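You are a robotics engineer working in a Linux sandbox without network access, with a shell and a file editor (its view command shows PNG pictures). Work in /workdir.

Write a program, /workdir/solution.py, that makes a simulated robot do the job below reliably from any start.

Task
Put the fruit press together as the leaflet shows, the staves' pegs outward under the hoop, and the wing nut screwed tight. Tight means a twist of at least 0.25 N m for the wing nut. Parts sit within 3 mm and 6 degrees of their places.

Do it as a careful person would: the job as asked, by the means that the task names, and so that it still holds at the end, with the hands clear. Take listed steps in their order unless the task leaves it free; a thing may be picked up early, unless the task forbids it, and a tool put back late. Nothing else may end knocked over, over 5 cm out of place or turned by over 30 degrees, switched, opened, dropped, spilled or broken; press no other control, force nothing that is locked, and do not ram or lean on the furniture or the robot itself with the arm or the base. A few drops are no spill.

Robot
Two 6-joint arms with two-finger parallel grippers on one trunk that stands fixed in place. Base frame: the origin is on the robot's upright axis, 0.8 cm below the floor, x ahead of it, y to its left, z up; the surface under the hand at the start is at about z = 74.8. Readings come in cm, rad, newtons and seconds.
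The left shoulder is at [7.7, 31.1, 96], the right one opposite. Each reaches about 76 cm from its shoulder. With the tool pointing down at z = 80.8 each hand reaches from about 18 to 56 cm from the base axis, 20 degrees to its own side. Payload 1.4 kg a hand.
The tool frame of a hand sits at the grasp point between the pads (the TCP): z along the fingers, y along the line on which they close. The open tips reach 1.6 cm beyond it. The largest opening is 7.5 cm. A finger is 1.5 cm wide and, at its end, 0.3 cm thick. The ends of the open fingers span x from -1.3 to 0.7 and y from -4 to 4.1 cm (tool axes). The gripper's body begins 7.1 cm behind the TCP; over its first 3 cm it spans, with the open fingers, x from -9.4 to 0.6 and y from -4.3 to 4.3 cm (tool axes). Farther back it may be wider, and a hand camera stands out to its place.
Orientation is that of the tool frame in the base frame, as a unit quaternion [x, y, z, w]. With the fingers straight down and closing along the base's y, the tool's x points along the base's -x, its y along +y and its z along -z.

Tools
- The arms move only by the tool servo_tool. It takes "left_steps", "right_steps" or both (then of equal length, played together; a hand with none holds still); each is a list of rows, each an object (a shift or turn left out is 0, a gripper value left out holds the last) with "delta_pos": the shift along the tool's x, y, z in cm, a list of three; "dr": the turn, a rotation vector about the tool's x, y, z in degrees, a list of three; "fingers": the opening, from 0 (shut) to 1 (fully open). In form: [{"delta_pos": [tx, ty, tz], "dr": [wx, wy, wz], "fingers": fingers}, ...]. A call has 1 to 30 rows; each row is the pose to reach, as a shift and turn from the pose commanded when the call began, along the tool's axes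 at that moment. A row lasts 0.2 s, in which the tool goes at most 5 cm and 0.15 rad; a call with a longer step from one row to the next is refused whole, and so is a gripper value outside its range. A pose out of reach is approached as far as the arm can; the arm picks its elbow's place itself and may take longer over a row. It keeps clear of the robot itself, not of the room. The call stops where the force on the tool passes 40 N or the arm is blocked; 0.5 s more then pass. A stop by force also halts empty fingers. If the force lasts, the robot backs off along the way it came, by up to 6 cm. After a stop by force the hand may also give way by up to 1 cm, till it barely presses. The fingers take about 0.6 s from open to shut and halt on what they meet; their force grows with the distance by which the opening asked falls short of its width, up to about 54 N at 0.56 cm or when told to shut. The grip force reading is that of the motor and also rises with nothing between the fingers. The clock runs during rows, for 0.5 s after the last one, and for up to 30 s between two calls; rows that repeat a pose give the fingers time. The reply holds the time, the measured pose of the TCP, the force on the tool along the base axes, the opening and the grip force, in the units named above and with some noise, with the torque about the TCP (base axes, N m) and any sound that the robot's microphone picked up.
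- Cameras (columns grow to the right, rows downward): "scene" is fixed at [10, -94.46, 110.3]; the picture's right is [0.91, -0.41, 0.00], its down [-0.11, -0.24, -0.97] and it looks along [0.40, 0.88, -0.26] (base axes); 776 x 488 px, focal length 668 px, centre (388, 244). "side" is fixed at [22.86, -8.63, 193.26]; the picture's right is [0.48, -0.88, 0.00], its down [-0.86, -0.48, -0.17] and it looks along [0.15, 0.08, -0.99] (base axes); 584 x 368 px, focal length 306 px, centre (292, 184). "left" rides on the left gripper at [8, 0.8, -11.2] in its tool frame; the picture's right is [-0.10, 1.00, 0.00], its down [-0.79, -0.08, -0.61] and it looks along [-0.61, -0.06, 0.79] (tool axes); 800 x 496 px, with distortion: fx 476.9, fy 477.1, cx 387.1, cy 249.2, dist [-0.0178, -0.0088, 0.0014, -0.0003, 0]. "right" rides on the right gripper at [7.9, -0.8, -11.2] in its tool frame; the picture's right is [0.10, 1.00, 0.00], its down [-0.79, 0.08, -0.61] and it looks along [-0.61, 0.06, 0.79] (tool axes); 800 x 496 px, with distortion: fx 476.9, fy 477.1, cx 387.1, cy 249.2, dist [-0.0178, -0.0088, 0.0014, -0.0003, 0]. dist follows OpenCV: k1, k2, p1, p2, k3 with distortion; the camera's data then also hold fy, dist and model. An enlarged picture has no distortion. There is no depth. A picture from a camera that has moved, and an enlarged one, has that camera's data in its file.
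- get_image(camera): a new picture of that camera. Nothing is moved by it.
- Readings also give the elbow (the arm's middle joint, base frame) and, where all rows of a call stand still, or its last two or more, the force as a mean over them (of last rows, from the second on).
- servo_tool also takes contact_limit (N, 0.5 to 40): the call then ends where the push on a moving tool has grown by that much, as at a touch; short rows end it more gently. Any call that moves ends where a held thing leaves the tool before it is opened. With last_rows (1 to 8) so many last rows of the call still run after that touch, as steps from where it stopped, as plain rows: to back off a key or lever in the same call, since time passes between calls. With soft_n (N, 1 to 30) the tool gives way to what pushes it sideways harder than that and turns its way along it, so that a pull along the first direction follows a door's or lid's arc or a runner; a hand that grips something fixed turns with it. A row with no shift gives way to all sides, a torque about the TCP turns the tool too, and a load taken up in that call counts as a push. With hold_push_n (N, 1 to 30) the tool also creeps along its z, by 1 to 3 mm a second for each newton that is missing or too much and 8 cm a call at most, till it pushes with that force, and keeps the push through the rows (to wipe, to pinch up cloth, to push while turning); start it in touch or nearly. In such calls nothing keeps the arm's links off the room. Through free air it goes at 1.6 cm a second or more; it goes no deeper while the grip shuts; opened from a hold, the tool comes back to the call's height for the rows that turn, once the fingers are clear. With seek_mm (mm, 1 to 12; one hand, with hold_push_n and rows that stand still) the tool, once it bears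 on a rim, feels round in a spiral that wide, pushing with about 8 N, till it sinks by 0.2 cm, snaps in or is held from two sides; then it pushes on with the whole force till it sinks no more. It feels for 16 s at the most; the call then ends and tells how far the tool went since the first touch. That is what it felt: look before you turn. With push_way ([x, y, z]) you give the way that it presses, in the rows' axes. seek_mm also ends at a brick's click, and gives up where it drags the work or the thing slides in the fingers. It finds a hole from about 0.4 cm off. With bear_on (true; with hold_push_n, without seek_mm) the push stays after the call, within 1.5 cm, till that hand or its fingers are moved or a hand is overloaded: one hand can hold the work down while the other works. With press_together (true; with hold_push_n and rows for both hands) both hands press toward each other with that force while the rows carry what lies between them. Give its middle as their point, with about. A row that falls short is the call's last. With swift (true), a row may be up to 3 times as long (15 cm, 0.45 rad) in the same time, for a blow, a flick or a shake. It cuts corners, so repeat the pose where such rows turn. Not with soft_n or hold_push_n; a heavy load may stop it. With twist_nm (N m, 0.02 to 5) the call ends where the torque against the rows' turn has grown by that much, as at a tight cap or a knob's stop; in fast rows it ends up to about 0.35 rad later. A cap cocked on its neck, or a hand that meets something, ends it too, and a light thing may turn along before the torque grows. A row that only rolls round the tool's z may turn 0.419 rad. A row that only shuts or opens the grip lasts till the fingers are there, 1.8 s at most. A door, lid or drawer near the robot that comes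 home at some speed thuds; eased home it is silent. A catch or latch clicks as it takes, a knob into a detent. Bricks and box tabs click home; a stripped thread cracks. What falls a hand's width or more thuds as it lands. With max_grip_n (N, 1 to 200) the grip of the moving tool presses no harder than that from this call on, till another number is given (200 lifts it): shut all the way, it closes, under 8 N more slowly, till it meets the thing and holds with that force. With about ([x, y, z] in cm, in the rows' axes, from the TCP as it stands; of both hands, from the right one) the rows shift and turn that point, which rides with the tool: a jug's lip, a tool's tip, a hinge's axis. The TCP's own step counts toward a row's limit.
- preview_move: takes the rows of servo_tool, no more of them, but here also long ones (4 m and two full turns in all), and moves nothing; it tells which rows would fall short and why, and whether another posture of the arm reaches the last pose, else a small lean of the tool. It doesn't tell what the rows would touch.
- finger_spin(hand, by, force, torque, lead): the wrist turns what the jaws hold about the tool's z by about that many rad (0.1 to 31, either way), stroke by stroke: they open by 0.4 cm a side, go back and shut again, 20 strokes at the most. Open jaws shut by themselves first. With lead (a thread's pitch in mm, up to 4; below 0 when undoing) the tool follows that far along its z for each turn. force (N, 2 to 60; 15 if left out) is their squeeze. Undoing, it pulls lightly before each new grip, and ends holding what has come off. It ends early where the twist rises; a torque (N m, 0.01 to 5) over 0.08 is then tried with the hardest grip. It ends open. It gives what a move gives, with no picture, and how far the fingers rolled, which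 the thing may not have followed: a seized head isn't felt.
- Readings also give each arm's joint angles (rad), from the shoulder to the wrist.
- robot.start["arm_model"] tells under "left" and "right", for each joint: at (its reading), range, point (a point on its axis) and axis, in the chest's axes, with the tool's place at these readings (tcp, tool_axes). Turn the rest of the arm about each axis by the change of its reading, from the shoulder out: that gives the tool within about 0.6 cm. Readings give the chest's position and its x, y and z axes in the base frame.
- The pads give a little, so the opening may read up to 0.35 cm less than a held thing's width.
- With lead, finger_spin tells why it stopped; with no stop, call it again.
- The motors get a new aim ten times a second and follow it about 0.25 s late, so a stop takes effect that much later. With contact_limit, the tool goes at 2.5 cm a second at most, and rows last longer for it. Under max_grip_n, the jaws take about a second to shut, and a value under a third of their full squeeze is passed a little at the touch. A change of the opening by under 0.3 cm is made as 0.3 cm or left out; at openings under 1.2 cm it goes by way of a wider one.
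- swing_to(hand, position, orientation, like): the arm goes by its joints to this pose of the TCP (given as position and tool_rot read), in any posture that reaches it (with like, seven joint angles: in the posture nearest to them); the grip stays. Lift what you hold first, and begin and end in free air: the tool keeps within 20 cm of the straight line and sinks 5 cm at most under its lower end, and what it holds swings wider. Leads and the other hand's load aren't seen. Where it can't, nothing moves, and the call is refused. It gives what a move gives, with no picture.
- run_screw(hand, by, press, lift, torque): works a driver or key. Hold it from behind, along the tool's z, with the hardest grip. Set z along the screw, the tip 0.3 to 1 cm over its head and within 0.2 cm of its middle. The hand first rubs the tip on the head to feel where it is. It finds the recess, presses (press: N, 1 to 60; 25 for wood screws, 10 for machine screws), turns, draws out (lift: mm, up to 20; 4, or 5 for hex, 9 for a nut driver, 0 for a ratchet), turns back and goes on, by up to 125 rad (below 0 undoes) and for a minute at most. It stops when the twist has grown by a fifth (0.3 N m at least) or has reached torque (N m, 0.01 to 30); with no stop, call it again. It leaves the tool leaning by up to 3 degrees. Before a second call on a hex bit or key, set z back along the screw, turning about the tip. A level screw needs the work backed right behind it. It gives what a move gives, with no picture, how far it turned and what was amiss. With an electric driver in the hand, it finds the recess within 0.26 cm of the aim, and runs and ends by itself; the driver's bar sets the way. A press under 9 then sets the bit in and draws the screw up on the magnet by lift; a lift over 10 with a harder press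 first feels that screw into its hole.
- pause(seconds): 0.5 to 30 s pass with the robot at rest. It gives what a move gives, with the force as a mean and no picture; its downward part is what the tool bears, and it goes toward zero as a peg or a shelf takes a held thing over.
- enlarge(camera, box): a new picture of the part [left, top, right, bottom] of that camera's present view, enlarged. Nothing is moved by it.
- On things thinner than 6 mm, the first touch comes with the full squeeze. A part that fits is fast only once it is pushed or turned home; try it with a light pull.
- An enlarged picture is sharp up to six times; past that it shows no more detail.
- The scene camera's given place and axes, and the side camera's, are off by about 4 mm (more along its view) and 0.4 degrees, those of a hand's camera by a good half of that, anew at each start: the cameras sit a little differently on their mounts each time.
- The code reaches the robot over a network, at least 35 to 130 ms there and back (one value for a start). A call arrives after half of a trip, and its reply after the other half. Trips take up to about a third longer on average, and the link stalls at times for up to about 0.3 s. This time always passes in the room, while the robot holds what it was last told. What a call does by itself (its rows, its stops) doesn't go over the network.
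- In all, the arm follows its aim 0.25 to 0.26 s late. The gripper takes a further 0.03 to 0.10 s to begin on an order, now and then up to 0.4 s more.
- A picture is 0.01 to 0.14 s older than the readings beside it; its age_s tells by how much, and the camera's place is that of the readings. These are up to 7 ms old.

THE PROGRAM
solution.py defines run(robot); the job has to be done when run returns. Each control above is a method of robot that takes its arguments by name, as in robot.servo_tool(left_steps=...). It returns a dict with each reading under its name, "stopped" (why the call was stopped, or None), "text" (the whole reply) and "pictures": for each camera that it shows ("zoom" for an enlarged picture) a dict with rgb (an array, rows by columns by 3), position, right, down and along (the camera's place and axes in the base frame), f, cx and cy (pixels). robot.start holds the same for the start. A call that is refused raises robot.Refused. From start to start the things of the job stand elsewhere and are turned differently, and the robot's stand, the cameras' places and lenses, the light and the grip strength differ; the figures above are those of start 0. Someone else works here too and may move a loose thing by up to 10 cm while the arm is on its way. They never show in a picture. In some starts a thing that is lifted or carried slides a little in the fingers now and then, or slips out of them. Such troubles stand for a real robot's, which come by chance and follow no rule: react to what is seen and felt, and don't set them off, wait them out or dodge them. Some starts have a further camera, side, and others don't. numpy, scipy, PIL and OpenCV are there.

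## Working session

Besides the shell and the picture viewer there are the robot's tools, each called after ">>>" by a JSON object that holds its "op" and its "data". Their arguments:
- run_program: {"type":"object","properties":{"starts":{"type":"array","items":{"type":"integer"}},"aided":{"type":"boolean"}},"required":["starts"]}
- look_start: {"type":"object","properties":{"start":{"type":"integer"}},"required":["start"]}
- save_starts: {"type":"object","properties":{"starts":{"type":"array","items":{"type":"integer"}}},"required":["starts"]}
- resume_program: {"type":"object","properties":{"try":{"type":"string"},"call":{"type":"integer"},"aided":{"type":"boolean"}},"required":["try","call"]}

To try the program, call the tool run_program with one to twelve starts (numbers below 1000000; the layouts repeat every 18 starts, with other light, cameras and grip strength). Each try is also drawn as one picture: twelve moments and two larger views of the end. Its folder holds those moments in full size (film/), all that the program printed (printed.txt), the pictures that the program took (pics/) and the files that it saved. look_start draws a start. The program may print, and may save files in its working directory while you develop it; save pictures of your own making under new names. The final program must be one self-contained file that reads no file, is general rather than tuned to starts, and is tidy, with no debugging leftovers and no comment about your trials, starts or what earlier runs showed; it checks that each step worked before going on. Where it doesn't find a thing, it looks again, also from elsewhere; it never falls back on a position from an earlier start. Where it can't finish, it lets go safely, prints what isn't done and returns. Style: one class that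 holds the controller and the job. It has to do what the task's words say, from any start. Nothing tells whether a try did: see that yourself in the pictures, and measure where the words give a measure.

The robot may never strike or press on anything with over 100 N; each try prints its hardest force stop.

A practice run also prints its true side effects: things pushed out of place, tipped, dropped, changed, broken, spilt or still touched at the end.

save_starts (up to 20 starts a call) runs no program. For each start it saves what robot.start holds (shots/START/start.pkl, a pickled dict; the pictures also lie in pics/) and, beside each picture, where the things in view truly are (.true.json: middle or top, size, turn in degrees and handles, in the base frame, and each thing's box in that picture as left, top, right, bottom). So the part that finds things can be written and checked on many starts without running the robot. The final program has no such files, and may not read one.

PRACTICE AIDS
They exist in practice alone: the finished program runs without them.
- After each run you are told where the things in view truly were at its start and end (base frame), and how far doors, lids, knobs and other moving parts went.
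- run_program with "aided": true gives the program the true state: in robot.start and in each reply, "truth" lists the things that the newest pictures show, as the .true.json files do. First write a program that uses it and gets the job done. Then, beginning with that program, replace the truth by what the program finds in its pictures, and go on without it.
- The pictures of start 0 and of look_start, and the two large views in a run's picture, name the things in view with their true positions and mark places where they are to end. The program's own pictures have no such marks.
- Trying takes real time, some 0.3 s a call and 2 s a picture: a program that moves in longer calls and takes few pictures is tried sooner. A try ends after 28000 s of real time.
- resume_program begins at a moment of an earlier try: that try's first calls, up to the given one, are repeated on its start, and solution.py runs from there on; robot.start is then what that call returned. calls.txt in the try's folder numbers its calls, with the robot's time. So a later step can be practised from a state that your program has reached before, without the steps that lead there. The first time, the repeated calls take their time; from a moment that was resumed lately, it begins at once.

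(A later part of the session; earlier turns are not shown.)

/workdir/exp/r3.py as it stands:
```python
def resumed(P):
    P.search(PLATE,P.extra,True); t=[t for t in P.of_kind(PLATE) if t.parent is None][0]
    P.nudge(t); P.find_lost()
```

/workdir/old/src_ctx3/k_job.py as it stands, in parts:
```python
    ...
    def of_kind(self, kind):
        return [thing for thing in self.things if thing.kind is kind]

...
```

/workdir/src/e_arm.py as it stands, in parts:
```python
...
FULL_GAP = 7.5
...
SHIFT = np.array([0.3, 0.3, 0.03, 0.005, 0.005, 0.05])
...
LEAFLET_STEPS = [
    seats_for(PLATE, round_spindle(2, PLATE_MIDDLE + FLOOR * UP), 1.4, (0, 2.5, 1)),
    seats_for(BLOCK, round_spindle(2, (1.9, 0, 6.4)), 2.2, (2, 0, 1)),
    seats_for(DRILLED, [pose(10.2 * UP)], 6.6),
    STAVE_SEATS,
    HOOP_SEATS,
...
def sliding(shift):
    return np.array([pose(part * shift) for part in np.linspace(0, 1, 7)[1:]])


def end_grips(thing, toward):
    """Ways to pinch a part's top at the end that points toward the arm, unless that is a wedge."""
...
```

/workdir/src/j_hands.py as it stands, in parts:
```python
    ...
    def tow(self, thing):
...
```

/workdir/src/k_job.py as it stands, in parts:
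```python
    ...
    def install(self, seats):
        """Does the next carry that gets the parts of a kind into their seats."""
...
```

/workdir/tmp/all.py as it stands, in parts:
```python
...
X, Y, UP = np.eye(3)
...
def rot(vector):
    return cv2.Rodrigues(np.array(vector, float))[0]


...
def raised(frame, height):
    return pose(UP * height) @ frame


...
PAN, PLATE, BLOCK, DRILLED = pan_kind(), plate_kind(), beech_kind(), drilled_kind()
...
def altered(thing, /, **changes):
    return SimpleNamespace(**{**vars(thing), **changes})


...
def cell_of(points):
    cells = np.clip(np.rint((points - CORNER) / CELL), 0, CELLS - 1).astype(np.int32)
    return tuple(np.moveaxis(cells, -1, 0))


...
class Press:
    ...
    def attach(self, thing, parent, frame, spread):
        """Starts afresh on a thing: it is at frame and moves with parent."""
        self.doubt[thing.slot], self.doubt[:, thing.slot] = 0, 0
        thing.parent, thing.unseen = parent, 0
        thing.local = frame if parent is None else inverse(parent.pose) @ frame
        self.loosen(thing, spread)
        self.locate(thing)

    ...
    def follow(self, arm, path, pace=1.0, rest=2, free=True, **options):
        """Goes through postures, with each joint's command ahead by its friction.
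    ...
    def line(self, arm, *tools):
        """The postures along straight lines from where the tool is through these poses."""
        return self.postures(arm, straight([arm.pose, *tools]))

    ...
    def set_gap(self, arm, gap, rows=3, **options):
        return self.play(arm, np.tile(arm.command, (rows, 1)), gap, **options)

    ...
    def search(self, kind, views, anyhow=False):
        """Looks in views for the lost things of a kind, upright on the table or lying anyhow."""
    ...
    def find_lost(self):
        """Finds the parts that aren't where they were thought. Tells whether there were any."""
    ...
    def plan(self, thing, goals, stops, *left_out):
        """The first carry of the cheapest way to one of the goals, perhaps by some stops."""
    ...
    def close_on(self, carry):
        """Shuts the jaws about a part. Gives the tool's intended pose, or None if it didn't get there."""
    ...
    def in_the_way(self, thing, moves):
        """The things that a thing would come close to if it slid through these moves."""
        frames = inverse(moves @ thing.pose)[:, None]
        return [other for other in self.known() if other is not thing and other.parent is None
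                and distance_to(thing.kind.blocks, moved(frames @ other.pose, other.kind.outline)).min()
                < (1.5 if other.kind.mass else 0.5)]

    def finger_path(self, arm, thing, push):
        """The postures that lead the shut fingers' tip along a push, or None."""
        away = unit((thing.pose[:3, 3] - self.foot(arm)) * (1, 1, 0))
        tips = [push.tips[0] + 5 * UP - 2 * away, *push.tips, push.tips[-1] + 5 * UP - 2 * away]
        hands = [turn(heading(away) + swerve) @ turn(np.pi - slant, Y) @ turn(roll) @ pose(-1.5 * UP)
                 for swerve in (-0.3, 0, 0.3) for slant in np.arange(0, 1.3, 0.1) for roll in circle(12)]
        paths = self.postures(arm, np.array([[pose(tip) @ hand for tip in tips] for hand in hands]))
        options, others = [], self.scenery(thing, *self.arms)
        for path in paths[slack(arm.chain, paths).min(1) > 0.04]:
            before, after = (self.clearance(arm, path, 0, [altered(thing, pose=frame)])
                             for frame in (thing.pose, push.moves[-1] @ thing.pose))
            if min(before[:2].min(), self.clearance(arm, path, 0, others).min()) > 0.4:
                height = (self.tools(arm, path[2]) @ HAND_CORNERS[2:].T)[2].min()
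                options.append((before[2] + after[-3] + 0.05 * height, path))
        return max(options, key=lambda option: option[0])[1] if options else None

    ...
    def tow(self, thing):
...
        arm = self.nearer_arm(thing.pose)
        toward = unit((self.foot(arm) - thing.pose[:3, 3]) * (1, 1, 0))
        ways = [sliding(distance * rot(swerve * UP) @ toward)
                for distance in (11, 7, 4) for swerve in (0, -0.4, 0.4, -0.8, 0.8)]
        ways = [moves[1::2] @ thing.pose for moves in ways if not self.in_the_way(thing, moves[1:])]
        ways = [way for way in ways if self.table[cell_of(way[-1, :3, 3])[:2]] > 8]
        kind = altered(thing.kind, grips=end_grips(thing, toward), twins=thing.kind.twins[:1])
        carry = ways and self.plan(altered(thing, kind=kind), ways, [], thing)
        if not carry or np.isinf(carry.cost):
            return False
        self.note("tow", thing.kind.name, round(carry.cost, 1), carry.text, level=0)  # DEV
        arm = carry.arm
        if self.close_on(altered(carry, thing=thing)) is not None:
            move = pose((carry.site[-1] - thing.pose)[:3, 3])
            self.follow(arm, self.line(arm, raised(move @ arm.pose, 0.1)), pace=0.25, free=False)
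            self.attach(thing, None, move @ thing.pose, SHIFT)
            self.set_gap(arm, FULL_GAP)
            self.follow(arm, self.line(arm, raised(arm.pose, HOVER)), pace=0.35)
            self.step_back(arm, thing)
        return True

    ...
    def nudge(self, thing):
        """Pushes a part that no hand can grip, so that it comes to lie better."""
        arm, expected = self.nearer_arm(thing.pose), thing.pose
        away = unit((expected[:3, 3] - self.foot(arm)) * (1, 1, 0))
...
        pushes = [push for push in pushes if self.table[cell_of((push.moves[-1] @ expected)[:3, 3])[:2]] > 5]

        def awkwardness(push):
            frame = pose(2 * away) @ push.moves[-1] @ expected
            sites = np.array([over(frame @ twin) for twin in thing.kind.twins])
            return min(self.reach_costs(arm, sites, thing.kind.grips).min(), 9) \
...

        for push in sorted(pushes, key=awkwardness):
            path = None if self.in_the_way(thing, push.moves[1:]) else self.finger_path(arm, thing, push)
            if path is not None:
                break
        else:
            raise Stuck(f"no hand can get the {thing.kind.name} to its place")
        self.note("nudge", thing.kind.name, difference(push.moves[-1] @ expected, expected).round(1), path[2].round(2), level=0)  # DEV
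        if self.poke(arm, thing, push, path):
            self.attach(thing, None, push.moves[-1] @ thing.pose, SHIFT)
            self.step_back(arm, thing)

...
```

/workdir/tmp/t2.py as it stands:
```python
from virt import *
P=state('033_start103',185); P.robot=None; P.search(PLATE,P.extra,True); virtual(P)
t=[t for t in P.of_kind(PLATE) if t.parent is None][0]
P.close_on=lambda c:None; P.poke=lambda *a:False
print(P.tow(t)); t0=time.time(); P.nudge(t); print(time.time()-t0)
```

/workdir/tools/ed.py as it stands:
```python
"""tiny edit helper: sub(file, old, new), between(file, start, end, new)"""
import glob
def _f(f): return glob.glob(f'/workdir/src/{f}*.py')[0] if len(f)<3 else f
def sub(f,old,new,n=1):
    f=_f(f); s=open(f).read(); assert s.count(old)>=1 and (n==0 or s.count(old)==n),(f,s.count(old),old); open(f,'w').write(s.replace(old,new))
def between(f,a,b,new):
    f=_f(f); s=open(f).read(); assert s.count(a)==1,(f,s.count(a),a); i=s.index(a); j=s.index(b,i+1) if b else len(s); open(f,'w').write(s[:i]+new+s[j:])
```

```bash
cd /workdir && cat > tmp/e.py <<'E'
from ed import *
between('j',"        ways = [sliding(distance * rot(swerve * UP) @ toward)","        self.note(\"tow\"","""        stand_in = altered(thing, kind=altered(thing.kind, grips=end_grips(thing, toward),
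                                               twins=thing.kind.twins[:1]))
        for distance, swerve in itertools.product((11, 7, 4), (0, -0.4, 0.4, -0.8, 0.8)):
            moves = sliding(distance * rot(swerve * UP) @ toward)
            carry = self.plan(stand_in, [moves[1::2] @ thing.pose], [], thing)
            if np.isfinite(carry.cost) and self.can_slide(thing, moves):
                break
        else:
            return False
""")
between('j',"        arm = carry.arm\n        if self.close_on(altered","            self.set_gap(arm, FULL_GAP)","""        arm = carry.arm
        if self.close_on(altered(carry, thing=thing)) is not None:
            self.follow(arm, self.line(arm, raised(moves[-1] @ arm.pose, 0.1)), pace=0.25, free=False)
            self.attach(thing, None, moves[-1] @ thing.pose, SHIFT)
""")
sub('j',"    def finger_path(",'''    def can_slide(self, thing, moves):
        """Tells whether a part on the table has a free way and stays well on the table."""
        inside_edge = self.table[cell_of((moves[-1] @ thing.pose)[:3, 3])[:2]]
        return inside_edge > 6 and not self.in_the_way(thing, moves[1:])

    def finger_path(''')
between('j',"        pushes = [push for push in pushes if self.table","\n        def awkwardness","")
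sub('j',"path = None if self.in_the_way(thing, push.moves[1:]) else self.finger_path(arm, thing, push)","path = self.finger_path(arm, thing, push) if self.can_slide(thing, push.moves) else None")
E
./py tmp/e.py; ./py tmp/t2.py; ./res 032_start103 177 exp/r3.py
```

```text
tow half plate 17.1 [('r', [77.0, -34.0], 61, 3.064500331240353), ('r', [66.0, -33.0], 61, 3.064500331240353)]
True
nudge half plate [-9.   0.4  0.  -0.   0.  -0. ] [-0.05  1.42  0.61  0.35  1.34 -1.84]
0.45998358726501465
2554 lines
```

>>> {"op": "resume_program", "data": {"try": "032_start103", "call": 177}}

```text
start 103: the program ran to its end; ended at 389 s after 17 calls; force stops 0; side effects: none; picture: runs/034_start103/film.png
truly, at the start (base frame, cm): press pan middle [49.5, 9.2, 80.8], turned -87.0 degrees; oak stave middle [28.6, 31.7, 78.3], turned 177.0 degrees; oak stave middle [46.4, 31.4, 78.3], turned -55.0 degrees; oak stave middle [39.3, 22.6, 78.3], turned -85.0 degrees; oak stave middle [34.4, 9.6, 78.3], turned 28.0 degrees; oak stave middle [56.4, 25.2, 78.3], turned -92.0 degrees; oak stave middle [49.9, 22.9, 78.3], turned -53.0 degrees; oak stave middle [45.3, 48.5, 78.3], turned 75.0 degrees; oak stave middle [27.4, 37.3, 78.3], turned -70.0 degrees; steel hoop middle [64.5, 42.9, 74.1], turned 52.0 degrees; half plate middle [34.0, -1.2, 75.1], turned 77.0 degrees; beech block middle [67.1, -9.1, 75.3], turned -147.0 degrees; half plate middle [70.0, -31.3, 75.1], turned -42.0 degrees; beech block middle [37.7, -13.7, 75.3], turned 58.0 degrees; drilled block middle [39.0, -29.4, 75.1], turned -79.0 degrees; iron disc middle [46.5, -17.9, 73.9], turned 5.0 degrees
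truly, at the end (base frame, cm): press pan middle [36.1, 3.8, 80.8], turned -75.0 degrees; oak stave middle [28.6, 31.7, 78.3], turned 177.0 degrees; oak stave middle [46.4, 31.4, 78.3], turned -55.0 degrees; oak stave middle [39.3, 22.6, 78.3], turned -85.0 degrees; oak stave middle [31.3, 21.4, 78.3], turned 0.0 degrees; oak stave middle [56.4, 25.2, 78.3], turned -92.0 degrees; oak stave middle [49.9, 22.9, 78.3], turned -53.0 degrees; oak stave middle [45.3, 48.5, 78.3], turned 75.0 degrees; oak stave middle [27.4, 37.3, 78.3], turned -70.0 degrees; steel hoop middle [64.5, 42.9, 74.1], turned 52.0 degrees; half plate middle [39.9, 4.9, 78.1], turned -74.0 degrees; beech block middle [67.1, -9.1, 75.3], turned -147.0 degrees; half plate middle [73.8, -36.1, 75.2], turned -50.0 degrees; beech block middle [37.7, -13.7, 75.3], turned 58.0 degrees; drilled block middle [39.0, -29.4, 75.1], turned -79.0 degrees; iron disc middle [46.5, -17.9, 73.9], turned 5.0 degrees
resumed [array([ 0.  , -0.01,  0.  ]), array([ 0.01,  0.  , -0.01])]
[349|177|0] nudge half plate [-9.   0.4  0.  -0.   0.  -0. ] [-0.05  1.41  0.61  0.34  1.35 -1.84]
[380|186|1] LOOK FOR half plate [ 68. -33.   0.] 0
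[388|194|10]   found [ 74.5 -35.7   2. ] [-0.    0.9  -0.44] [0.8 1.3]
[388|194|10] END real 36 cpu 8
```

```bash
cd /workdir && ls && wc -l src/* && grep -n "0.05 \* length" -r src && cat res && cat exp/r3.py
```

```text
build
exp
lg
old
pics
py
res
runs
shots
solution.py
src
start0
tmp
tools
virt_all
virt_rand
   116 src/a_head.py
    95 src/b_mesh.py
   155 src/c_parts.py
   366 src/d_vision.py
   328 src/e_arm.py
   220 src/f_state.py
   194 src/g_motion.py
   254 src/h_find.py
   105 src/i_plan.py
   325 src/j_hands.py
   314 src/k_job.py
     3 src/z_run.py
  2475 total
src/j_hands.py:224:                + 0.15 * abs(length(frame[:3, 3] - self.foot(arm)) - 37) + 0.05 * length(push.force)
#!/bin/bash
# res folder n [exp]  |  res  (normal)
if [ -z "$1" ]; then : > /workdir/tmp/resume.txt; /workdir/build; else echo "RESUME $1 $2" > /workdir/tmp/resume.txt; /workdir/build ${3:-exp/r1.py}; fi
def resumed(P):
    P.search(PLATE,P.extra,True); t=[t for t in P.of_kind(PLATE) if t.parent is None][0]
    P.nudge(t); P.find_lost()
```

```bash
cd /workdir && cat src/j_hands.py
```

```text
    # ------------------------------------------------------------ handling

    def opening(self, arm, thing, grip, gap):
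        return self.openings(arm, thing, over(thing.pose), grip[None], gap,
                             self.scenery(thing, *self.arms))[0][0]

    def settle(self, arm, tool, point, tolerance, tries=5):
        """Corrects the arm until a point (tool axes) is where it would be with this tool pose."""
        for _ in range(tries):
            miss = apply(arm.pose, point) - apply(tool, point)
            self.note("   settle", miss.round(2), round(apart(arm.pose, tool)[1] / DEG, 1), level=2)  # DEV
            if length(miss * (1, 1, 0.6)) < tolerance and apart(arm.pose, tool)[1] < 0.03:
                return True
            if not self.follow(arm, self.line(arm, tool), pace=0.5):
                break
        return False

    def watch(self, arm, thing, spread, helpers=False):
        """Looks at a part that may have moved by about so much. Tells whether it was seen."""
        about = PAD if thing is arm.load else None
        self.loosen(thing, spread, about)
        names = [self.other(arm).name, "scene"] * helpers
        views = [self.picture(arm.name)] + [self.close_up(name, thing.pose[:3, 3], 24) for name in names]
        views, fits = [view for view in views if view], []
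        for view in views:
            self.observe(view, thing)
            fits += [thing.fit] * bool(thing.fit)
        self.note("  watch", thing.kind.name, np.round([(f.support, f.weight) for f in fits], 2).tolist(), level=2)  # DEV
        support = sum(fit.support * fit.weight for fit in fits) / sum([1e-3] + [fit.weight for fit in fits])
        seen = support > 0.62 or self.refit(thing, views, 4 * np.array(spread), about, support)
        if seen and thing.kind is STAVE and thing is not arm.load:
            self.check_peg(thing, views)
        return seen

    def refit(self, thing, views, spread, about, support):
        """Tries whether a thing that fits badly stands somewhat otherwise than thought."""
        shifts = np.diag(spread) if about is None else lever(thing.local[:3, 3] - about) * spread
        shifts = thing.slopes[:, thing.slot] @ shifts
        self.prepare(views, thing)
        best = try_around(thing.kind, thing.pose, views, shifts)
        self.note("  refit", thing.kind.name, round(support, 2), round(best.support, 2), (difference(best.pose, thing.pose) * [1, 1, 1, 57, 57, 57]).round(1), level=1)  # DEV
        if best.support > max(FOUND, support + 0.05):
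            self.attach(thing, thing.parent, best.pose, 0.25 * spread)
            for view in views:
                self.observe(view, thing)
        return max(support, best.support) > FOUND

    def close_on(self, carry):
        """Shuts the jaws about a part. Gives the tool's intended pose, or None if it didn't get there."""
        arm, thing = carry.arm, carry.thing
        thing.local, thing.fumbled = thing.local @ carry.twin, thing.fumbled + 1
        self.refresh()
        if not self.approach(arm, self.postures(arm, raised(thing.pose, HOVER) @ carry.grip), gap=FULL_GAP):
            return None
        expected = thing.pose
        if not self.watch(arm, thing, SHIFT) and thing.fumbled < 3:
            thing.lost = True
            return None
        if np.dot(apart(thing.pose, expected), (1, 1.5)) > 1.7:
            return None
        tool = thing.pose @ carry.grip
        self.follow(arm, self.line(arm, raised(tool, 3.2), tool), pace=0.3,
                    gap=self.opening(arm, thing, carry.grip, carry.gap))
        self.settle(arm, tool, PAD, 0.15, 3)
        self.set_gap(arm, 0)
        self.note("  gripped", arm.gap, carry.gap, self.reply[arm.name + "_grasp_force"], level=2)  # DEV
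        return tool

    def take(self, carry):
        """Takes hold of a part. Tells whether the hand has it."""
        arm, thing, tool = carry.arm, carry.thing, self.close_on(carry)
        if tool is None:
            return False
        if abs(arm.gap + 0.1 - carry.gap) > 0.4:
            self.set_gap(arm, carry.gap + 1.5)
            self.follow(arm, self.line(arm, raised(tool, HOVER)), pace=0.4)
            self.note("MISSED", thing.kind.name, level=0)  # DEV
            thing.lost = not self.watch(arm, thing, SHIFT + DROP)
            return False
        slip = difference(inverse(tool) @ arm.pose, np.eye(4)) * (1, 0, 1, 0, 1, 0)
        self.attach(thing, arm, arm.pose @ inverse(carry.grip @ nudged(np.eye(4), slip)), np.zeros(6))
        self.loosen(thing, [0.15, 0.08, 0.15, 0.015, 0.03, 0.02], PAD)
        arm.load, thing.fumbled = thing, 0
        return True

    def holding(self, arm, carry):
        """Tells whether the part is still in the jaws; if not, it has to be looked for."""
        if arm.load and arm.gap < carry.gap - 0.55:
            self.note("SLIPPED", arm.load.kind.name, arm.load.pose[:3, 3].round(1), level=0)  # DEV
            self.attach(arm.load, None, arm.load.pose, np.ones(6))
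            arm.load.lost, arm.load = True, None
        return arm.load is not None

    def bring(self, arm, frames, **options):
        """Moves the held part through poses."""
        return self.follow(arm, self.line(arm, *(frames @ inverse(arm.load.local))), **options)

    def release(self, carry, parent):
        """Lets go, draws back and looks how the part stands."""
        arm, thing = carry.arm, carry.thing
        self.relax(arm)
        opening = self.opening(arm, thing, inverse(thing.local), carry.gap)
        self.attach(thing, parent, thing.pose, DROP / 2)
        arm.load = None
        self.set_gap(arm, opening)
        self.follow(arm, self.line(arm, raised(arm.pose, HOVER)), pace=0.35)
        for part in self.things:
            if part.parent is parent is self.pan:
                self.loosen(part, DROP / 5)
                part.leeway = min(part.leeway + 0.07, 1.05)
        thing.lost = not self.watch(arm, thing, DROP, parent is not None)

    def fetch(self, carry):
        """Picks a part up and brings it over its site. Tells whether it is there, in the hand."""
        arm, thing = carry.arm, carry.thing
        if not self.take(carry):
            return False
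        before = thing.local  # DEV
        self.follow(arm, self.line(arm, raised(arm.pose, self.lift_for(thing))), pace=0.4, rest=0)
        arrived = False
        for _ in range(4):
            if not self.holding(arm, carry):
                return False
            self.watch(arm, thing, SLIDE)
            self.note("  in hand", (difference(thing.local, before) * [1, 1, 1, 57, 57, 57]).round(2))  # DEV
            if arrived:
                break
            arrived = self.approach(arm, self.postures(arm, carry.site[0] @ inverse(thing.local)))
        if self.pan.unseen:
            self.watch(arm, thing, SLIDE / 2, helpers=True)
        if self.pan.unseen > 1:
            self.find_lost()
        elif arrived:
            return True
        self.put_aside(arm)
        return False

    def lift_for(self, thing):
        """How far a part has to rise before it is free to travel."""
        x, y, z = (inverse(self.pan.pose) @ thing.pose)[:3, 3]
        return max(HOVER, SPINDLE_TOP + 3.5 - z) if np.hypot(x, y) < 1 else HOVER

    def in_the_way(self, thing, moves):
        """The things that a thing would come close to if it slid through these moves."""
        frames = inverse(moves @ thing.pose)[:, None]
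        return [other for other in self.known() if other is not thing and other.parent is None
                and distance_to(thing.kind.blocks, moved(frames @ other.pose, other.kind.outline)).min()
                < (1.5 if other.kind.mass else 0.5)]

    def can_slide(self, thing, moves):
        """Tells whether a part on the table has a free way and stays well on the table."""
        inside_edge = self.table[cell_of((moves[-1] @ thing.pose)[:3, 3])[:2]]
        return inside_edge > 6 and not self.in_the_way(thing, moves[1:])

    def finger_path(self, arm, thing, push):
        """The postures that lead the shut fingers' tip along a push, or None."""
        away = unit((thing.pose[:3, 3] - self.foot(arm)) * (1, 1, 0))
        tips = [push.tips[0] + 5 * UP - 2 * away, *push.tips, push.tips[-1] + 5 * UP - 2 * away]
        hands = [turn(heading(away) + swerve) @ turn(np.pi - slant, Y) @ turn(roll) @ pose(-1.5 * UP)
                 for swerve in (-0.3, 0, 0.3) for slant in np.arange(0, 1.3, 0.1) for roll in circle(12)]
        paths = self.postures(arm, np.array([[pose(tip) @ hand for tip in tips] for hand in hands]))
        options, others = [], self.scenery(thing, *self.arms)
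        for path in paths[slack(arm.chain, paths).min(1) > 0.04]:
            before, after = (self.clearance(arm, path, 0, [altered(thing, pose=frame)])
                             for frame in (thing.pose, push.moves[-1] @ thing.pose))
            if min(before[:2].min(), self.clearance(arm, path, 0, others).min()) > 0.4:
                height = (self.tools(arm, path[2]) @ HAND_CORNERS[2:].T)[2].min()
                options.append((before[2] + after[-3] + 0.05 * height, path))
        return max(options, key=lambda option: option[0])[1] if options else None

    def poke(self, arm, thing, push, path):
        """Does a push along a path of postures. Tells whether the part was there for it."""
        expected = thing.pose
        if not self.approach(arm, path[0], gap=FULL_GAP):
            return False
        thing.lost = not self.watch(arm, thing, SHIFT, thing.parent is self.pan)
        if thing.lost or apart(thing.pose, expected)[0] > 0.5:
            return False
        self.set_gap(arm, 0.1)
        for part, force in ((path[1:3], 0), (path[2:-2], 1), (path[-2:], 0)):
            arm.force = force * push.force
            self.follow(arm, part, pace=0.2, free=False)
            self.note("  poked", (arm.pose - self.tools(arm, part[-1]))[:3, 3].round(2), self.reply[arm.name + "_contact_force"])  # DEV
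        return True

    def tow(self, thing):
        """Pinches the near end of a part that no proper grip reaches, and draws it nearer."""
        arm = self.nearer_arm(thing.pose)
        toward = unit((self.foot(arm) - thing.pose[:3, 3]) * (1, 1, 0))
        stand_in = altered(thing, kind=altered(thing.kind, grips=end_grips(thing, toward),
                                               twins=thing.kind.twins[:1]))
        for distance, swerve in itertools.product((11, 7, 4), (0, -0.4, 0.4, -0.8, 0.8)):
            moves = sliding(distance * rot(swerve * UP) @ toward)
            carry = self.plan(stand_in, [moves[1::2] @ thing.pose], [], thing)
            if np.isfinite(carry.cost) and self.can_slide(thing, moves):
                break
        else:
            return False
        self.note("tow", thing.kind.name, round(carry.cost, 1), carry.text, level=0)  # DEV
        arm = carry.arm
        if self.close_on(altered(carry, thing=thing)) is not None:
            self.follow(arm, self.line(arm, raised(moves[-1] @ arm.pose, 0.1)), pace=0.25, free=False)
            self.attach(thing, None, moves[-1] @ thing.pose, SHIFT)
            self.set_gap(arm, FULL_GAP)
            self.follow(arm, self.line(arm, raised(arm.pose, HOVER)), pace=0.35)
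            self.step_back(arm, thing)
        return True

    def step_back(self, arm, thing):
        """Leaves a part that has been pushed about, so that it can be looked for."""
        self.go_to_best(arm, *self.viewpoints(arm, thing.pose[:3, 3], (33, 39)), gap=FULL_GAP)
        thing.lost = True

    def nudge(self, thing):
        """Pushes a part that no hand can grip, so that it comes to lie better."""
        arm, expected = self.nearer_arm(thing.pose), thing.pose
        away = unit((expected[:3, 3] - self.foot(arm)) * (1, 1, 0))
        pushes = [*pulls(thing, -away)] + [*swivels(thing)] * (not among(thing.kind, (DISC, PLATE)) or not upright(thing))

        def awkwardness(push):
            frame = pose(2 * away) @ push.moves[-1] @ expected
            sites = np.array([over(frame @ twin) for twin in thing.kind.twins])
            return min(self.reach_costs(arm, sites, thing.kind.grips).min(), 9) \
                + 0.15 * abs(length(frame[:3, 3] - self.foot(arm)) - 37) + 0.05 * length(push.force)

        for push in sorted(pushes, key=awkwardness):
            path = self.finger_path(arm, thing, push) if self.can_slide(thing, push.moves) else None
            if path is not None:
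                break
        else:
            raise Stuck(f"no hand can get the {thing.kind.name} to its place")
        self.note("nudge", thing.kind.name, difference(push.moves[-1] @ expected, expected).round(1), path[2].round(2), level=0)  # DEV
        if self.poke(arm, thing, push, path):
            self.attach(thing, None, push.moves[-1] @ thing.pose, SHIFT)
            self.step_back(arm, thing)

    def put_down(self, carry):
        arm, goal = carry.arm, carry.site[-1]
        self.bring(arm, np.array([raised(goal, 0.8)]), pace=0.35, rest=0)
        self.bring(arm, np.array([raised(goal, -0.3)]), pace=0.15, free=False)
        self.release(carry, None)

    def put_aside(self, arm):
        """Puts what a hand holds on a free spot of the table, at worst as it hangs in the jaws."""
        thing = arm.load
        self.note("PUT ASIDE", thing.kind.name, level=0)  # DEV
        grips = SimpleNamespace(tools=inverse(thing.local)[None], costs=np.zeros(1))
        lowest = max(apply(thing.local, thing.kind.outline)[:, 2].max(), 2)
        obstacles = self.scenery(thing, *self.arms)
        for rests in (None, [raised(FLIPS[0] @ thing.local, lowest)]):
            sites = np.reshape(self.free_sites(thing, rests=rests), (-1, 3, 4, 4))
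            costs = self.reach_costs(arm, sites, grips)[:, 0]
            for site in sites[np.argsort(costs)[:np.isfinite(costs).sum()]]:
                if self.openings(arm, thing, site, grips.tools, arm.gap, obstacles)[1] > 0 \
                        and self.approach(arm, self.postures(arm, site[0] @ grips.tools[0])):
                    thing.fumbled += 1
                    self.put_down(SimpleNamespace(arm=arm, thing=thing, site=site, gap=arm.gap + 0.1))
                    return
        raise Stuck(f"there is no free way for the {thing.kind.name}")

    def nearest(self, thing, seat):
        """The pose of a part in a seat, the way round in which it now is."""
        frames = self.pan.pose @ seat.local @ thing.kind.twins
        return frames[apart(frames, thing.pose)[1].argmin()]

    def offset(self, thing, seat):
        """The step from a seat to a part, in the pan's axes."""
        return difference(*(inverse(self.pan.pose) @ [thing.pose, self.nearest(thing, seat)]))

    def press_home(self, arm, seat):
        """Pushes the held part down from the mouth of its seat. Tells how far it is short."""
        for push in (0, 3, 6):
            arm.force = -push * UP
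            self.bring(arm, raised(self.nearest(arm.load, seat), -0.35)[None], pace=0.2, free=False)
            self.note("  down", push, (self.offset(arm.load, seat) * [1, 1, 1, 57, 57, 57]).round(2), self.reply[arm.name + "_contact_force"])  # DEV
            short = self.offset(arm.load, seat)[2]
            if short < 0.2:
                break
        arm.force = np.zeros(3)
        return short

    def centre_hoop(self, arm):
        """Shifts the held hoop on the pegs until it lets the staves stand straight."""
        hoop, seat = arm.load, HOOP_SEATS[0]
        for _ in range(4):
            for stave in self.of_kind(STAVE):
                self.loosen(stave, [0, 0, 0, 0.02, 0.02, 0], apply(stave.local, -4.5 * UP))
            self.watch(arm, hoop, SLIDE / 2, helpers=True)
            self.note("  centre", (self.offset(hoop, seat) * [1, 1, 1, 57, 57, 57]).round(2), self.reply[arm.name + "_contact_force"])  # DEV
            shift = (self.nearest(hoop, seat) - hoop.pose)[:3, 3] * (1, 1, 0)
            if length(shift) < 0.11:
                break
            self.settle(arm, pose(1.3 * shift) @ arm.pose, PAD, 0.08, 3)

    def insert(self, carry, seat):
        """Lowers the held part into its seat, anew where it lands on a rim. Tells if it is in."""
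        arm, thing = carry.arm, carry.thing
        aim = np.zeros(3)

        def at(height):
            return self.pan.pose @ pose(aim + height * UP) @ seat.local

        site = self.site_of(seat, self.pan.pose)
        self.bring(arm, np.array([site[1], at(seat.depth + 0.6)]), pace=0.3)
        for attempt in range(10):
            if not self.holding(arm, carry):
                return False
            self.watch(arm, thing, SLIDE / 2, helpers=True)
            if attempt:
                self.bring(arm, np.array([at(seat.depth + 0.9)]), pace=0.3)
            tip = apply(thing.local, -UP * thing.kind.rests[0][2, 3])
            self.settle(arm, at(seat.depth + 0.4) @ inverse(thing.local), tip, 0.08, 4)
            hover = self.offset(thing, seat)  # DEV
            self.bring(arm, np.array([at(seat.depth - 0.9)]), pace=0.12, free=False)
            miss = self.offset(thing, seat)[:3]
            self.note("  try", attempt, "aim", aim[:2].round(2), "hover", hover[:3].round(2), "->", (self.offset(thing, seat) * [1, 1, 1, 57, 57, 57]).round(2), self.reply[arm.name + "_contact_force"])  # DEV
            if miss[2] < seat.depth - 0.4 and self.press_home(arm, seat) < seat.drop:
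                if seat.kind is HOOP:
                    self.centre_hoop(arm)
                return True
            aim = (0.4 * (aim - miss) + 0.015 * attempt * self.chance.normal(size=3)) * (1, 1, 0)
        self.bring(arm, site[1::-1], pace=0.3)
        if self.holding(arm, carry):
            self.put_aside(arm)
        return False
```

```bash
cd /workdir && sed -i 's/0.05 \* length(push.force)/0.6 * length(push.force)/' src/j_hands.py && cat > exp/r3.py <<'E'
def resumed(P):
    P.search(PLATE,P.extra,True); t=[t for t in P.of_kind(PLATE) if t.parent is None][0]
    print('tow', P.tow(t)); P.find_lost(); P.install(LEAFLET_STEPS[0])
E
./res 032_start103 177 exp/r3.py; cat src/k_job.py
```

```text
2554 lines

    # ------------------------------------------------------------ the steps

    def sits(self, thing, seat, lenience=1):
        """Tells whether a part is in a seat; one that has just been put there is judged strictly."""
        step = self.offset(thing, seat) / thing.leeway / lenience
        return not thing.lost and length(step[:3]) < 0.3 and length(step[3:]) < 6 * DEG

    def unseated(self, seats, lenience=1):
        return [part for part in self.of_kind(seats[0].kind)
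                if not any(self.sits(part, seat, lenience) for seat in seats)]

    def in_pan(self, thing):
        return length((thing.pose - self.pan.pose)[:2, 3]) < 10 and thing.pose[2, 3] > FLOOR

    def site_of(self, seat, pan):
        lowest = seat.local[2, 3] - seat.kind.rests[0][2, 3]
        height = seat.depth if any(seat.entry) else SPINDLE_TOP - lowest + 0.4
        site = over(pan @ seat.local, seat.entry, height + 1.2)
        if seat.kind is NUT:
            site[0] = site[0] @ turn(-FIRST_STROKE)
        return site

    def deliver(self, parts, goals):
        """Does the next carry of one of some parts. Gives it, if the part now hangs over a goal."""
        if self.find_lost():
            return None
        carry = self.best_carry(parts, goals)
        if not carry:
            self.free_up(parts[self.chance.integers(len(parts))], goals)
        elif self.fetch(carry):
            if carry.goal is not None:
                return carry
            self.put_down(carry)
        return None

    def clear_away(self, thing, frames):
        """Does the next carry that gets a part well away from some places."""
        zones = [SimpleNamespace(pose=frame, kind=altered(PAN, blocks=[column(15, both(20))]))
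                 for frame in frames]
        carry = self.deliver([thing], self.free_sites(thing, zones) or self.free_sites(thing))
        if carry:
            self.put_down(carry)

    def free_up(self, thing, goals):
        """For a part that can't be taken as it stands: clears a neighbour away, or moves it."""
        for other in self.known():
            if other.kind.mass and other.parent is None and 0 < apart(other.pose, thing.pose)[0] < 25:
                other.lost = True
                helps = self.best_carry([thing], goals)
                other.lost = False
                if helps and self.best_carry([other], self.free_sites(other)):
                    self.clear_away(other, [thing.pose, self.pan.pose])
                    return
        if not self.tow(thing):
            self.nudge(thing)

    def mend_hoop(self):
        """Rights a hoop that is on the staves but off their middle or above the pegs. Tells if so."""
        hoop, seat = self.of_kind(HOOP)[0], HOOP_SEATS[0]
        *aside, height = self.offset(hoop, seat)[:3]
        if length(aside) > 1.2 or not -0.5 < height < 2.1 or hoop.mended > 8:
            return False
        if self.unseated(STAVE_SEATS, 3):
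            return False
        if length(aside) > 0.17 + 0.01 * hoop.mended:
            carry = self.plan(hoop, [over(self.nearest(hoop, seat))], [])
            if np.isfinite(carry.cost) and self.take(carry):
                self.centre_hoop(carry.arm)
                self.release(carry, self.pan)
        elif height > 0.1 + 0.02 * hoop.mended or not self.sits(hoop, seat):
            self.press_down(hoop)
        else:
            return False
        self.note("mended hoop", np.round([*aside, height], 2), (self.offset(hoop, seat) * [1, 1, 1, 57, 57, 57]).round(2), level=0)  # DEV
        hoop.mended += 1
        return True

    def press_down(self, hoop):
        """Presses on the hoop's higher lug with a fingertip."""
        push = pressing(hoop)
        for arm in sorted(self.arms, key=lambda arm: length(push.tips[0] - self.foot(arm))):
            path = self.finger_path(arm, hoop, push)
            if path is not None and self.poke(arm, hoop, push, path):
                self.set_gap(arm, FULL_GAP)
                hoop.lost = not self.watch(arm, hoop, DROP, helpers=True)
                return

    def install(self, seats):
        """Does the next carry that gets the parts of a kind into their seats."""
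        parts, loose = self.of_kind(seats[0].kind), self.unseated(seats)
        free = [seat for seat in seats if not any(self.sits(part, seat) for part in parts)]
        carry = self.deliver([*filter(self.in_pan, loose)] or loose,
                             [self.site_of(seat, self.pan.pose) for seat in free])
        if carry and self.insert(carry, free[carry.goal]):
            self.release(carry, self.pan)
            carry.thing.mended = 0
            self.note("  LEFT", carry.thing.kind.name, (self.offset(carry.thing, free[carry.goal]) * [1, 1, 1, 57, 57, 57]).round(2))  # DEV

    def build_up(self):
        """Does the leaflet's steps in their order. If one comes undone, the later parts go out again."""
        tries = np.zeros(len(LEAFLET_STEPS))
        while True:
            self.find_lost()
            if self.mend_hoop():
                continue
            step = next((k for k, seats in enumerate(LEAFLET_STEPS) if self.unseated(seats)), None)
            if step is None:
                return
            kinds = [seats[0].kind for seats in LEAFLET_STEPS[step:]]
            if not tries[step]: self.keep("before " + kinds[0].name)  # DEV
            tries[step] += 1
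            if tries[step] > 15 + 5 * len(self.of_kind(kinds[0])):
                raise Stuck(f"a {kinds[0].name} won't go into its place")
            later = [part for kind in kinds[1:] for part in self.of_kind(kind) if self.in_pan(part)]
            if later:
                self.note("UNDO", later[-1].kind.name, "for", kinds[0].name, level=0)  # DEV
                self.clear_away(later[-1], [self.pan.pose])
            else:
                self.install(LEAFLET_STEPS[step])

    # ------------------------------------------------------------ the pan

    def seat_costs(self, seat, pans, earlier):
        """For some poses of the pan, how awkward it is to fill a seat after the earlier ones."""
        kind, grips, site = seat.kind, seat.kind.grips, self.site_of(seat, np.eye(4))
        near = pose(self.foot(self.arms[0]) + 27 * X)
        obstacles = [altered(other, pose=near @ other.local) for other in earlier]
        obstacles.append(altered(self.pan, pose=near))
        homes, best = [self.nearer_arm(part.pose) for part in self.of_kind(kind)], 25
        for twin in kind.twins:
            steep = ((site[-1] @ twin @ grips.tools)[:, 2, 2] < -0.8) & (grips.costs < 1)
            crowd = np.where(steep, self.crowding(self.arms[0], seat, near @ site @ twin, steep, obstacles),
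                             np.inf)
            for arm in self.arms:
                detour = CARRY_COST * np.mean([home is not arm for home in homes])
                costs = self.reach_costs(arm, pans[:, None] @ site @ twin, altered(grips, costs=crowd))
                best = np.minimum(best, costs.min(1) + detour)
        return best

    def best_shift(self):
        """By how much the pan should slide so that the arms reach all its seats well."""
        steps = np.arange(-16, 17, 2)
        shifts = np.array([(x, y, 0) for x in steps[steps < 3] for y in steps], float)
        on_table = self.table[cell_of(self.pan.pose[:3, 3] + shifts)[:2]] > 11
        shifts = shifts[on_table | ~shifts.any(1)]
        pans = np.array([pose(shift + 0.5 * X) @ self.pan.pose for shift in shifts])
        costs, earlier = 6 * shifts.any(1) + 0.5 * length(shifts), []
        hands = pans[:, None] @ [raised(seat.local, HOVER) @ FLIPS[0] @ pose(-PAD) for seat in NUT_SEATS]
        turns = [(slack(arm.chain, self.postures(arm, hands)) > 0.05).sum(1) for arm in self.arms]
        costs += 10 * np.maximum(7 - np.max(turns, 0), 0)
        for seats in LEAFLET_STEPS[:-1]:
            costs += sum(self.seat_costs(seat, pans, earlier) for seat in seats)
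            earlier = earlier + seats
        for k, shift in enumerate(shifts):
            if shift.any():
                costs[k] += sum(CARRY_COST if thing.kind.mass else np.inf for thing in self.in_the_way(self.pan, sliding(shift)))
        self.note("pan", self.pan.pose[:2, 3].round(), "shift", shifts[costs.argmin()], costs.min().round(), costs[~shifts.any(1)].round(), level=0)  # DEV
        return shifts[costs.argmin()]

    def drag(self, carry, place):
        """Slides the pan, held by its spindle, to a place; the hand bears some of its weight."""
        arm, pan, pull = carry.arm, self.pan, 9
        first = arm.pose
        goal = first[:3, 3] + (place - pan.pose[:3, 3]) * (1, 1, 0)
        for _ in range(20):
            way = (goal - arm.pose[:3, 3]) * (1, 1, 0)
            if length(way) < 0.8:
                break
            aim = goal - unit(way) * max(length(way) - 2, 0)
            arm.force = pull * unit(way) + 7 * UP
            if not self.follow(arm, self.line(arm, pose(aim, first[:3, :3])), pace=0.4, free=False):
                break
            self.note("  drag", round(pull, 1), (arm.pose[:3, 3] - aim).round(1), round(apart(arm.pose, first)[1] / DEG), self.reply[arm.name + "_contact_force"], arm.gap)  # DEV
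            pull = np.clip(pull + 1.5 * (aim - arm.pose[:3, 3]) @ unit(way), 0, 28)
        arm.force = np.zeros(3)
        self.relax(arm)
        self.attach(pan, None, pose(pan.pose[:3, 3] * (1, 1, 0)) @ turn(heading(pan.pose[:, 0])),
                    [0.6, 0.6, 0.03, 0.002, 0.002, 0.1])
        arm.load = None
        self.set_gap(arm, 4)
        self.follow(arm, self.line(arm, raised(arm.pose, HOVER)), pace=0.4)
        views = []
        for view in self.circle_round(arm, apply(pan.pose, UP * 4), 3):
            self.find_pan(view)
            views.append(view)
        self.check_spout(views)
        self.review(views)

    def draw_pan_near(self):
        """Where the pan is too far off for the work, clears a way and draws it nearer."""
        pan, shift = self.pan, None
        for _ in range(25):
            if self.find_lost() or shift is None:
                shift = self.best_shift()
            if not shift.any():
                return
            way = np.array([pose(part * shift) @ pan.pose for part in (1 / 3, 2 / 3, 1)])
            blocking = [thing for thing in self.in_the_way(self.pan, sliding(shift)) if thing.kind.mass]
            carry = self.plan(pan, [way], [])
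            if not blocking and np.isinf(carry.cost):
                blocking = sorted(self.things[3:], key=lambda thing: apart(thing.pose, way[-1])[0])
            if blocking:
                self.clear_away(blocking[0], way)
            elif self.take(carry):
                self.note("drag", carry.text, level=0)  # DEV
                self.drag(carry, pan.pose[:3, 3] + shift + 0.5 * unit(shift))
                shift = None
        raise Stuck("the pan can't be drawn within reach")

    # ------------------------------------------------------------ the wing nut

    def on_spindle(self, nut, angles=(0,), rise=0.0):
        """The nut's poses set straight on the spindle, screwed on by angles and then raised."""
        local = inverse(self.pan.pose) @ nut.pose
        return np.array([self.pan.pose @ turn(heading(local[:, 0]) - angle)
                         @ pose(UP * (local[2, 3] - PITCH * angle / (2 * np.pi) + rise))
                         for angle in angles])

    def stroke(self, arm, angle, pace):
        """Screws the held nut on, with a light push. Tells whether it ran freely."""
        frames = self.on_spindle(arm.load, np.linspace(0, angle, 14)[1:], -0.2)
        done = self.bring(arm, frames, pace=pace, free=False, twist_nm=0.38)
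        self.note("  stroke", round(angle, 2), (difference(inverse(self.pan.pose) @ arm.load.pose, np.eye(4)) * [1, 1, 1, 57, 57, 57]).round(2), "J6 %.2f" % arm.joints[5], self.reply[arm.name + "_contact_force"], self.reply[arm.name + "_moment"], arm.gap)  # DEV
        return done and self.reply[arm.name + "_moment"][2] < 0.3

    def next_stroke(self, nut):
        """The grip from above with which the nut can be turned farthest."""
        angles, options = np.linspace(0, 3.5, 36), []
        for arm, k in itertools.product(self.arms, np.flatnonzero(NUT.grips.tools[:, 2, 2] < -0.99)):
            grip = NUT.grips.tools[k]
            free = np.min([slack(arm.chain, self.postures(arm, self.on_spindle(nut, angles, rise) @ grip))
                           for rise in (0, HOVER)], 0) > 0.04
            angle = min(angles[1] * np.cumprod(free).sum() - 0.3, np.pi)
            options.append(SimpleNamespace(
                arm=arm, thing=nut, twin=np.eye(4), grip=grip, gap=NUT.grips.gaps[k], angle=angle,
                cost=3 * NUT.grips.costs[k] + 0.02 * apart(arm.pose, nut.pose)[0] - angle))
        return min(options, key=lambda option: option.cost)

    def tighten(self, arm):
        """Twists the held nut on in small steps. Tells whether it has taken the full twist."""
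        axis, first = pose(arm.load.local[:3, 3]), arm.pose
        for _ in range(25):
            command = backward(arm.chain, forward(arm.chain, arm.command) @ axis @ turn(0.02) @ inverse(axis))
            if apart(arm.pose, first)[1] > 0.2 or slack(arm.chain, command[None]) < 0.01 \
                    or not self.play(arm, np.tile(command, (3, 1))):
                break
            self.note("  tighten", arm.joints[5].round(3), (arm.command - arm.joints)[5].round(3), self.reply[arm.name + "_contact_force"], self.reply[arm.name + "_moment"], arm.gap)  # DEV
            if self.reply[arm.name + "_moment"][2] > NUT_TWIST:
                return True
        return False

    def screw_nut(self):
        """Sets the nut on the spindle, runs it down by half turns and tightens it."""
        nut, pan, twists, tight = self.of_kind(NUT)[0], self.pan, 0, False
        for _ in range(60):
            self.find_lost()
            x, y, height = (inverse(pan.pose) @ nut.pose)[:3, 3]
            self.note("nut", (difference(inverse(pan.pose) @ nut.pose, np.eye(4)) * [1, 1, 1, 57, 57, 57]).round(2), tight, level=int(not tight))  # DEV
            if tight and np.hypot(x, y) < 0.5 and height < NUT_HOME + 0.2:
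                return
            twists, tight = twists + tight, False
            if twists > 3:
                break
            if np.hypot(x, y) > 0.5 or height > NUT_SEATS[0].local[2, 3] + 0.4:
                carry = self.deliver([nut], [self.site_of(seat, pan.pose) for seat in NUT_SEATS])
                if not carry or not self.insert(carry, NUT_SEATS[carry.goal]):
                    continue
                self.stroke(carry.arm, FIRST_STROKE, 0.5)
            else:
                carry = self.next_stroke(nut)
                if not self.take(carry):
                    nut.lost = False
                    continue
                if not self.stroke(carry.arm, carry.angle, 1 if height > NUT_HOME + 0.2 else 0.35):
                    tight = self.tighten(carry.arm)
            self.loosen(pan, SHIFT / 5)
            self.release(carry, pan)
        raise Stuck("the wing nut isn't screwed home")

    # ------------------------------------------------------------ the whole job

    def let_go(self):
        """Puts down what the hands hold and takes them out of the way."""
        for arm in sorted(self.arms, key=lambda arm: not arm.load):
            try:
                if arm.load:
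                    self.put_aside(arm)
                self.park(arm)
            except (Stuck, self.robot.Refused) as trouble:
                print(f"The {arm.name} hand isn't clear: {trouble}")

    def work(self):
        """Does the job. Where it gets stuck, it looks afresh for the parts in question and goes on."""
        stages = [self.survey, self.draw_pan_near, self.build_up, self.screw_nut]
        for _ in range(3):
            try:
                while stages:
                    stages[0]()
                    self.keep("after " + stages[0].__name__)  # DEV
                    del stages[0]
            except (Stuck, self.robot.Refused) as trouble:
                self.keep("stuck")  # DEV
                print(f"Held up: {trouble}.")
            self.let_go()
            undone = [parts for parts in map(self.unseated, LEAFLET_STEPS) if parts]
            if not stages or any(arm.load for arm in self.arms):
                break
            for part in (undone + [self.of_kind(NUT)])[0]:
                part.lost = True
        names = [parts[0].kind.name for parts in undone] + [NUT.name] * bool(stages)
        print(f"Not done: {', '.join(names)}." if names else "The press is put together and tight.")
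        self.keep("end")  # DEV
```

>>> {"op": "resume_program", "data": {"try": "032_start103", "call": 177}}

```text
start 103: the program ran to its end; ended at 418 s after 33 calls; force stops 0; side effects: none; picture: runs/035_start103/film.png
truly, at the start (base frame, cm): press pan middle [49.5, 9.2, 80.8], turned -87.0 degrees; oak stave middle [28.6, 31.7, 78.3], turned 177.0 degrees; oak stave middle [46.4, 31.4, 78.3], turned -55.0 degrees; oak stave middle [39.3, 22.6, 78.3], turned -85.0 degrees; oak stave middle [34.4, 9.6, 78.3], turned 28.0 degrees; oak stave middle [56.4, 25.2, 78.3], turned -92.0 degrees; oak stave middle [49.9, 22.9, 78.3], turned -53.0 degrees; oak stave middle [45.3, 48.5, 78.3], turned 75.0 degrees; oak stave middle [27.4, 37.3, 78.3], turned -70.0 degrees; steel hoop middle [64.5, 42.9, 74.1], turned 52.0 degrees; half plate middle [34.0, -1.2, 75.1], turned 77.0 degrees; beech block middle [67.1, -9.1, 75.3], turned -147.0 degrees; half plate middle [70.0, -31.3, 75.1], turned -42.0 degrees; beech block middle [37.7, -13.7, 75.3], turned 58.0 degrees; drilled block middle [39.0, -29.4, 75.1], turned -79.0 degrees; iron disc middle [46.5, -17.9, 73.9], turned 5.0 degrees
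truly, at the end (base frame, cm): press pan middle [36.1, 3.8, 80.8], turned -75.0 degrees; oak stave middle [28.6, 31.7, 78.3], turned 177.0 degrees; oak stave middle [46.4, 31.4, 78.3], turned -55.0 degrees; oak stave middle [39.3, 22.6, 78.3], turned -85.0 degrees; oak stave middle [31.3, 21.4, 78.3], turned 0.0 degrees; oak stave middle [56.4, 25.2, 78.3], turned -92.0 degrees; oak stave middle [49.9, 22.9, 78.3], turned -53.0 degrees; oak stave middle [45.3, 48.5, 78.3], turned 75.0 degrees; oak stave middle [27.4, 37.3, 78.3], turned -70.0 degrees; steel hoop middle [64.5, 42.9, 74.1], turned 52.0 degrees; half plate middle [39.9, 4.9, 78.1], turned -74.0 degrees; beech block middle [67.1, -9.1, 75.3], turned -147.0 degrees; half plate middle [53.5, -30.7, 75.1], turned 180.0 degrees; beech block middle [37.7, -13.7, 75.3], turned 58.0 degrees; drilled block middle [39.0, -29.4, 75.1], turned -79.0 degrees; iron disc middle [46.5, -17.9, 73.9], turned 5.0 degrees
resumed [array([ 0.  , -0.01,  0.  ]), array([ 0.01,  0.  , -0.01])]
[349|177|0] tow half plate 17.1 [('r', [77.0, -34.0], 61, 3.0644059689857706), ('r', [66.0, -33.0], 61, 3.0644059689857706)]
tow True
[374|185|1] LOOK FOR half plate [ 66. -33.   0.] 0
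[385|193|10]   found [ 68.  -32.9   0.9] [-0.    0.01  1.  ] [0.89 1.22]
[418|210|14] END real 64 cpu 9
```

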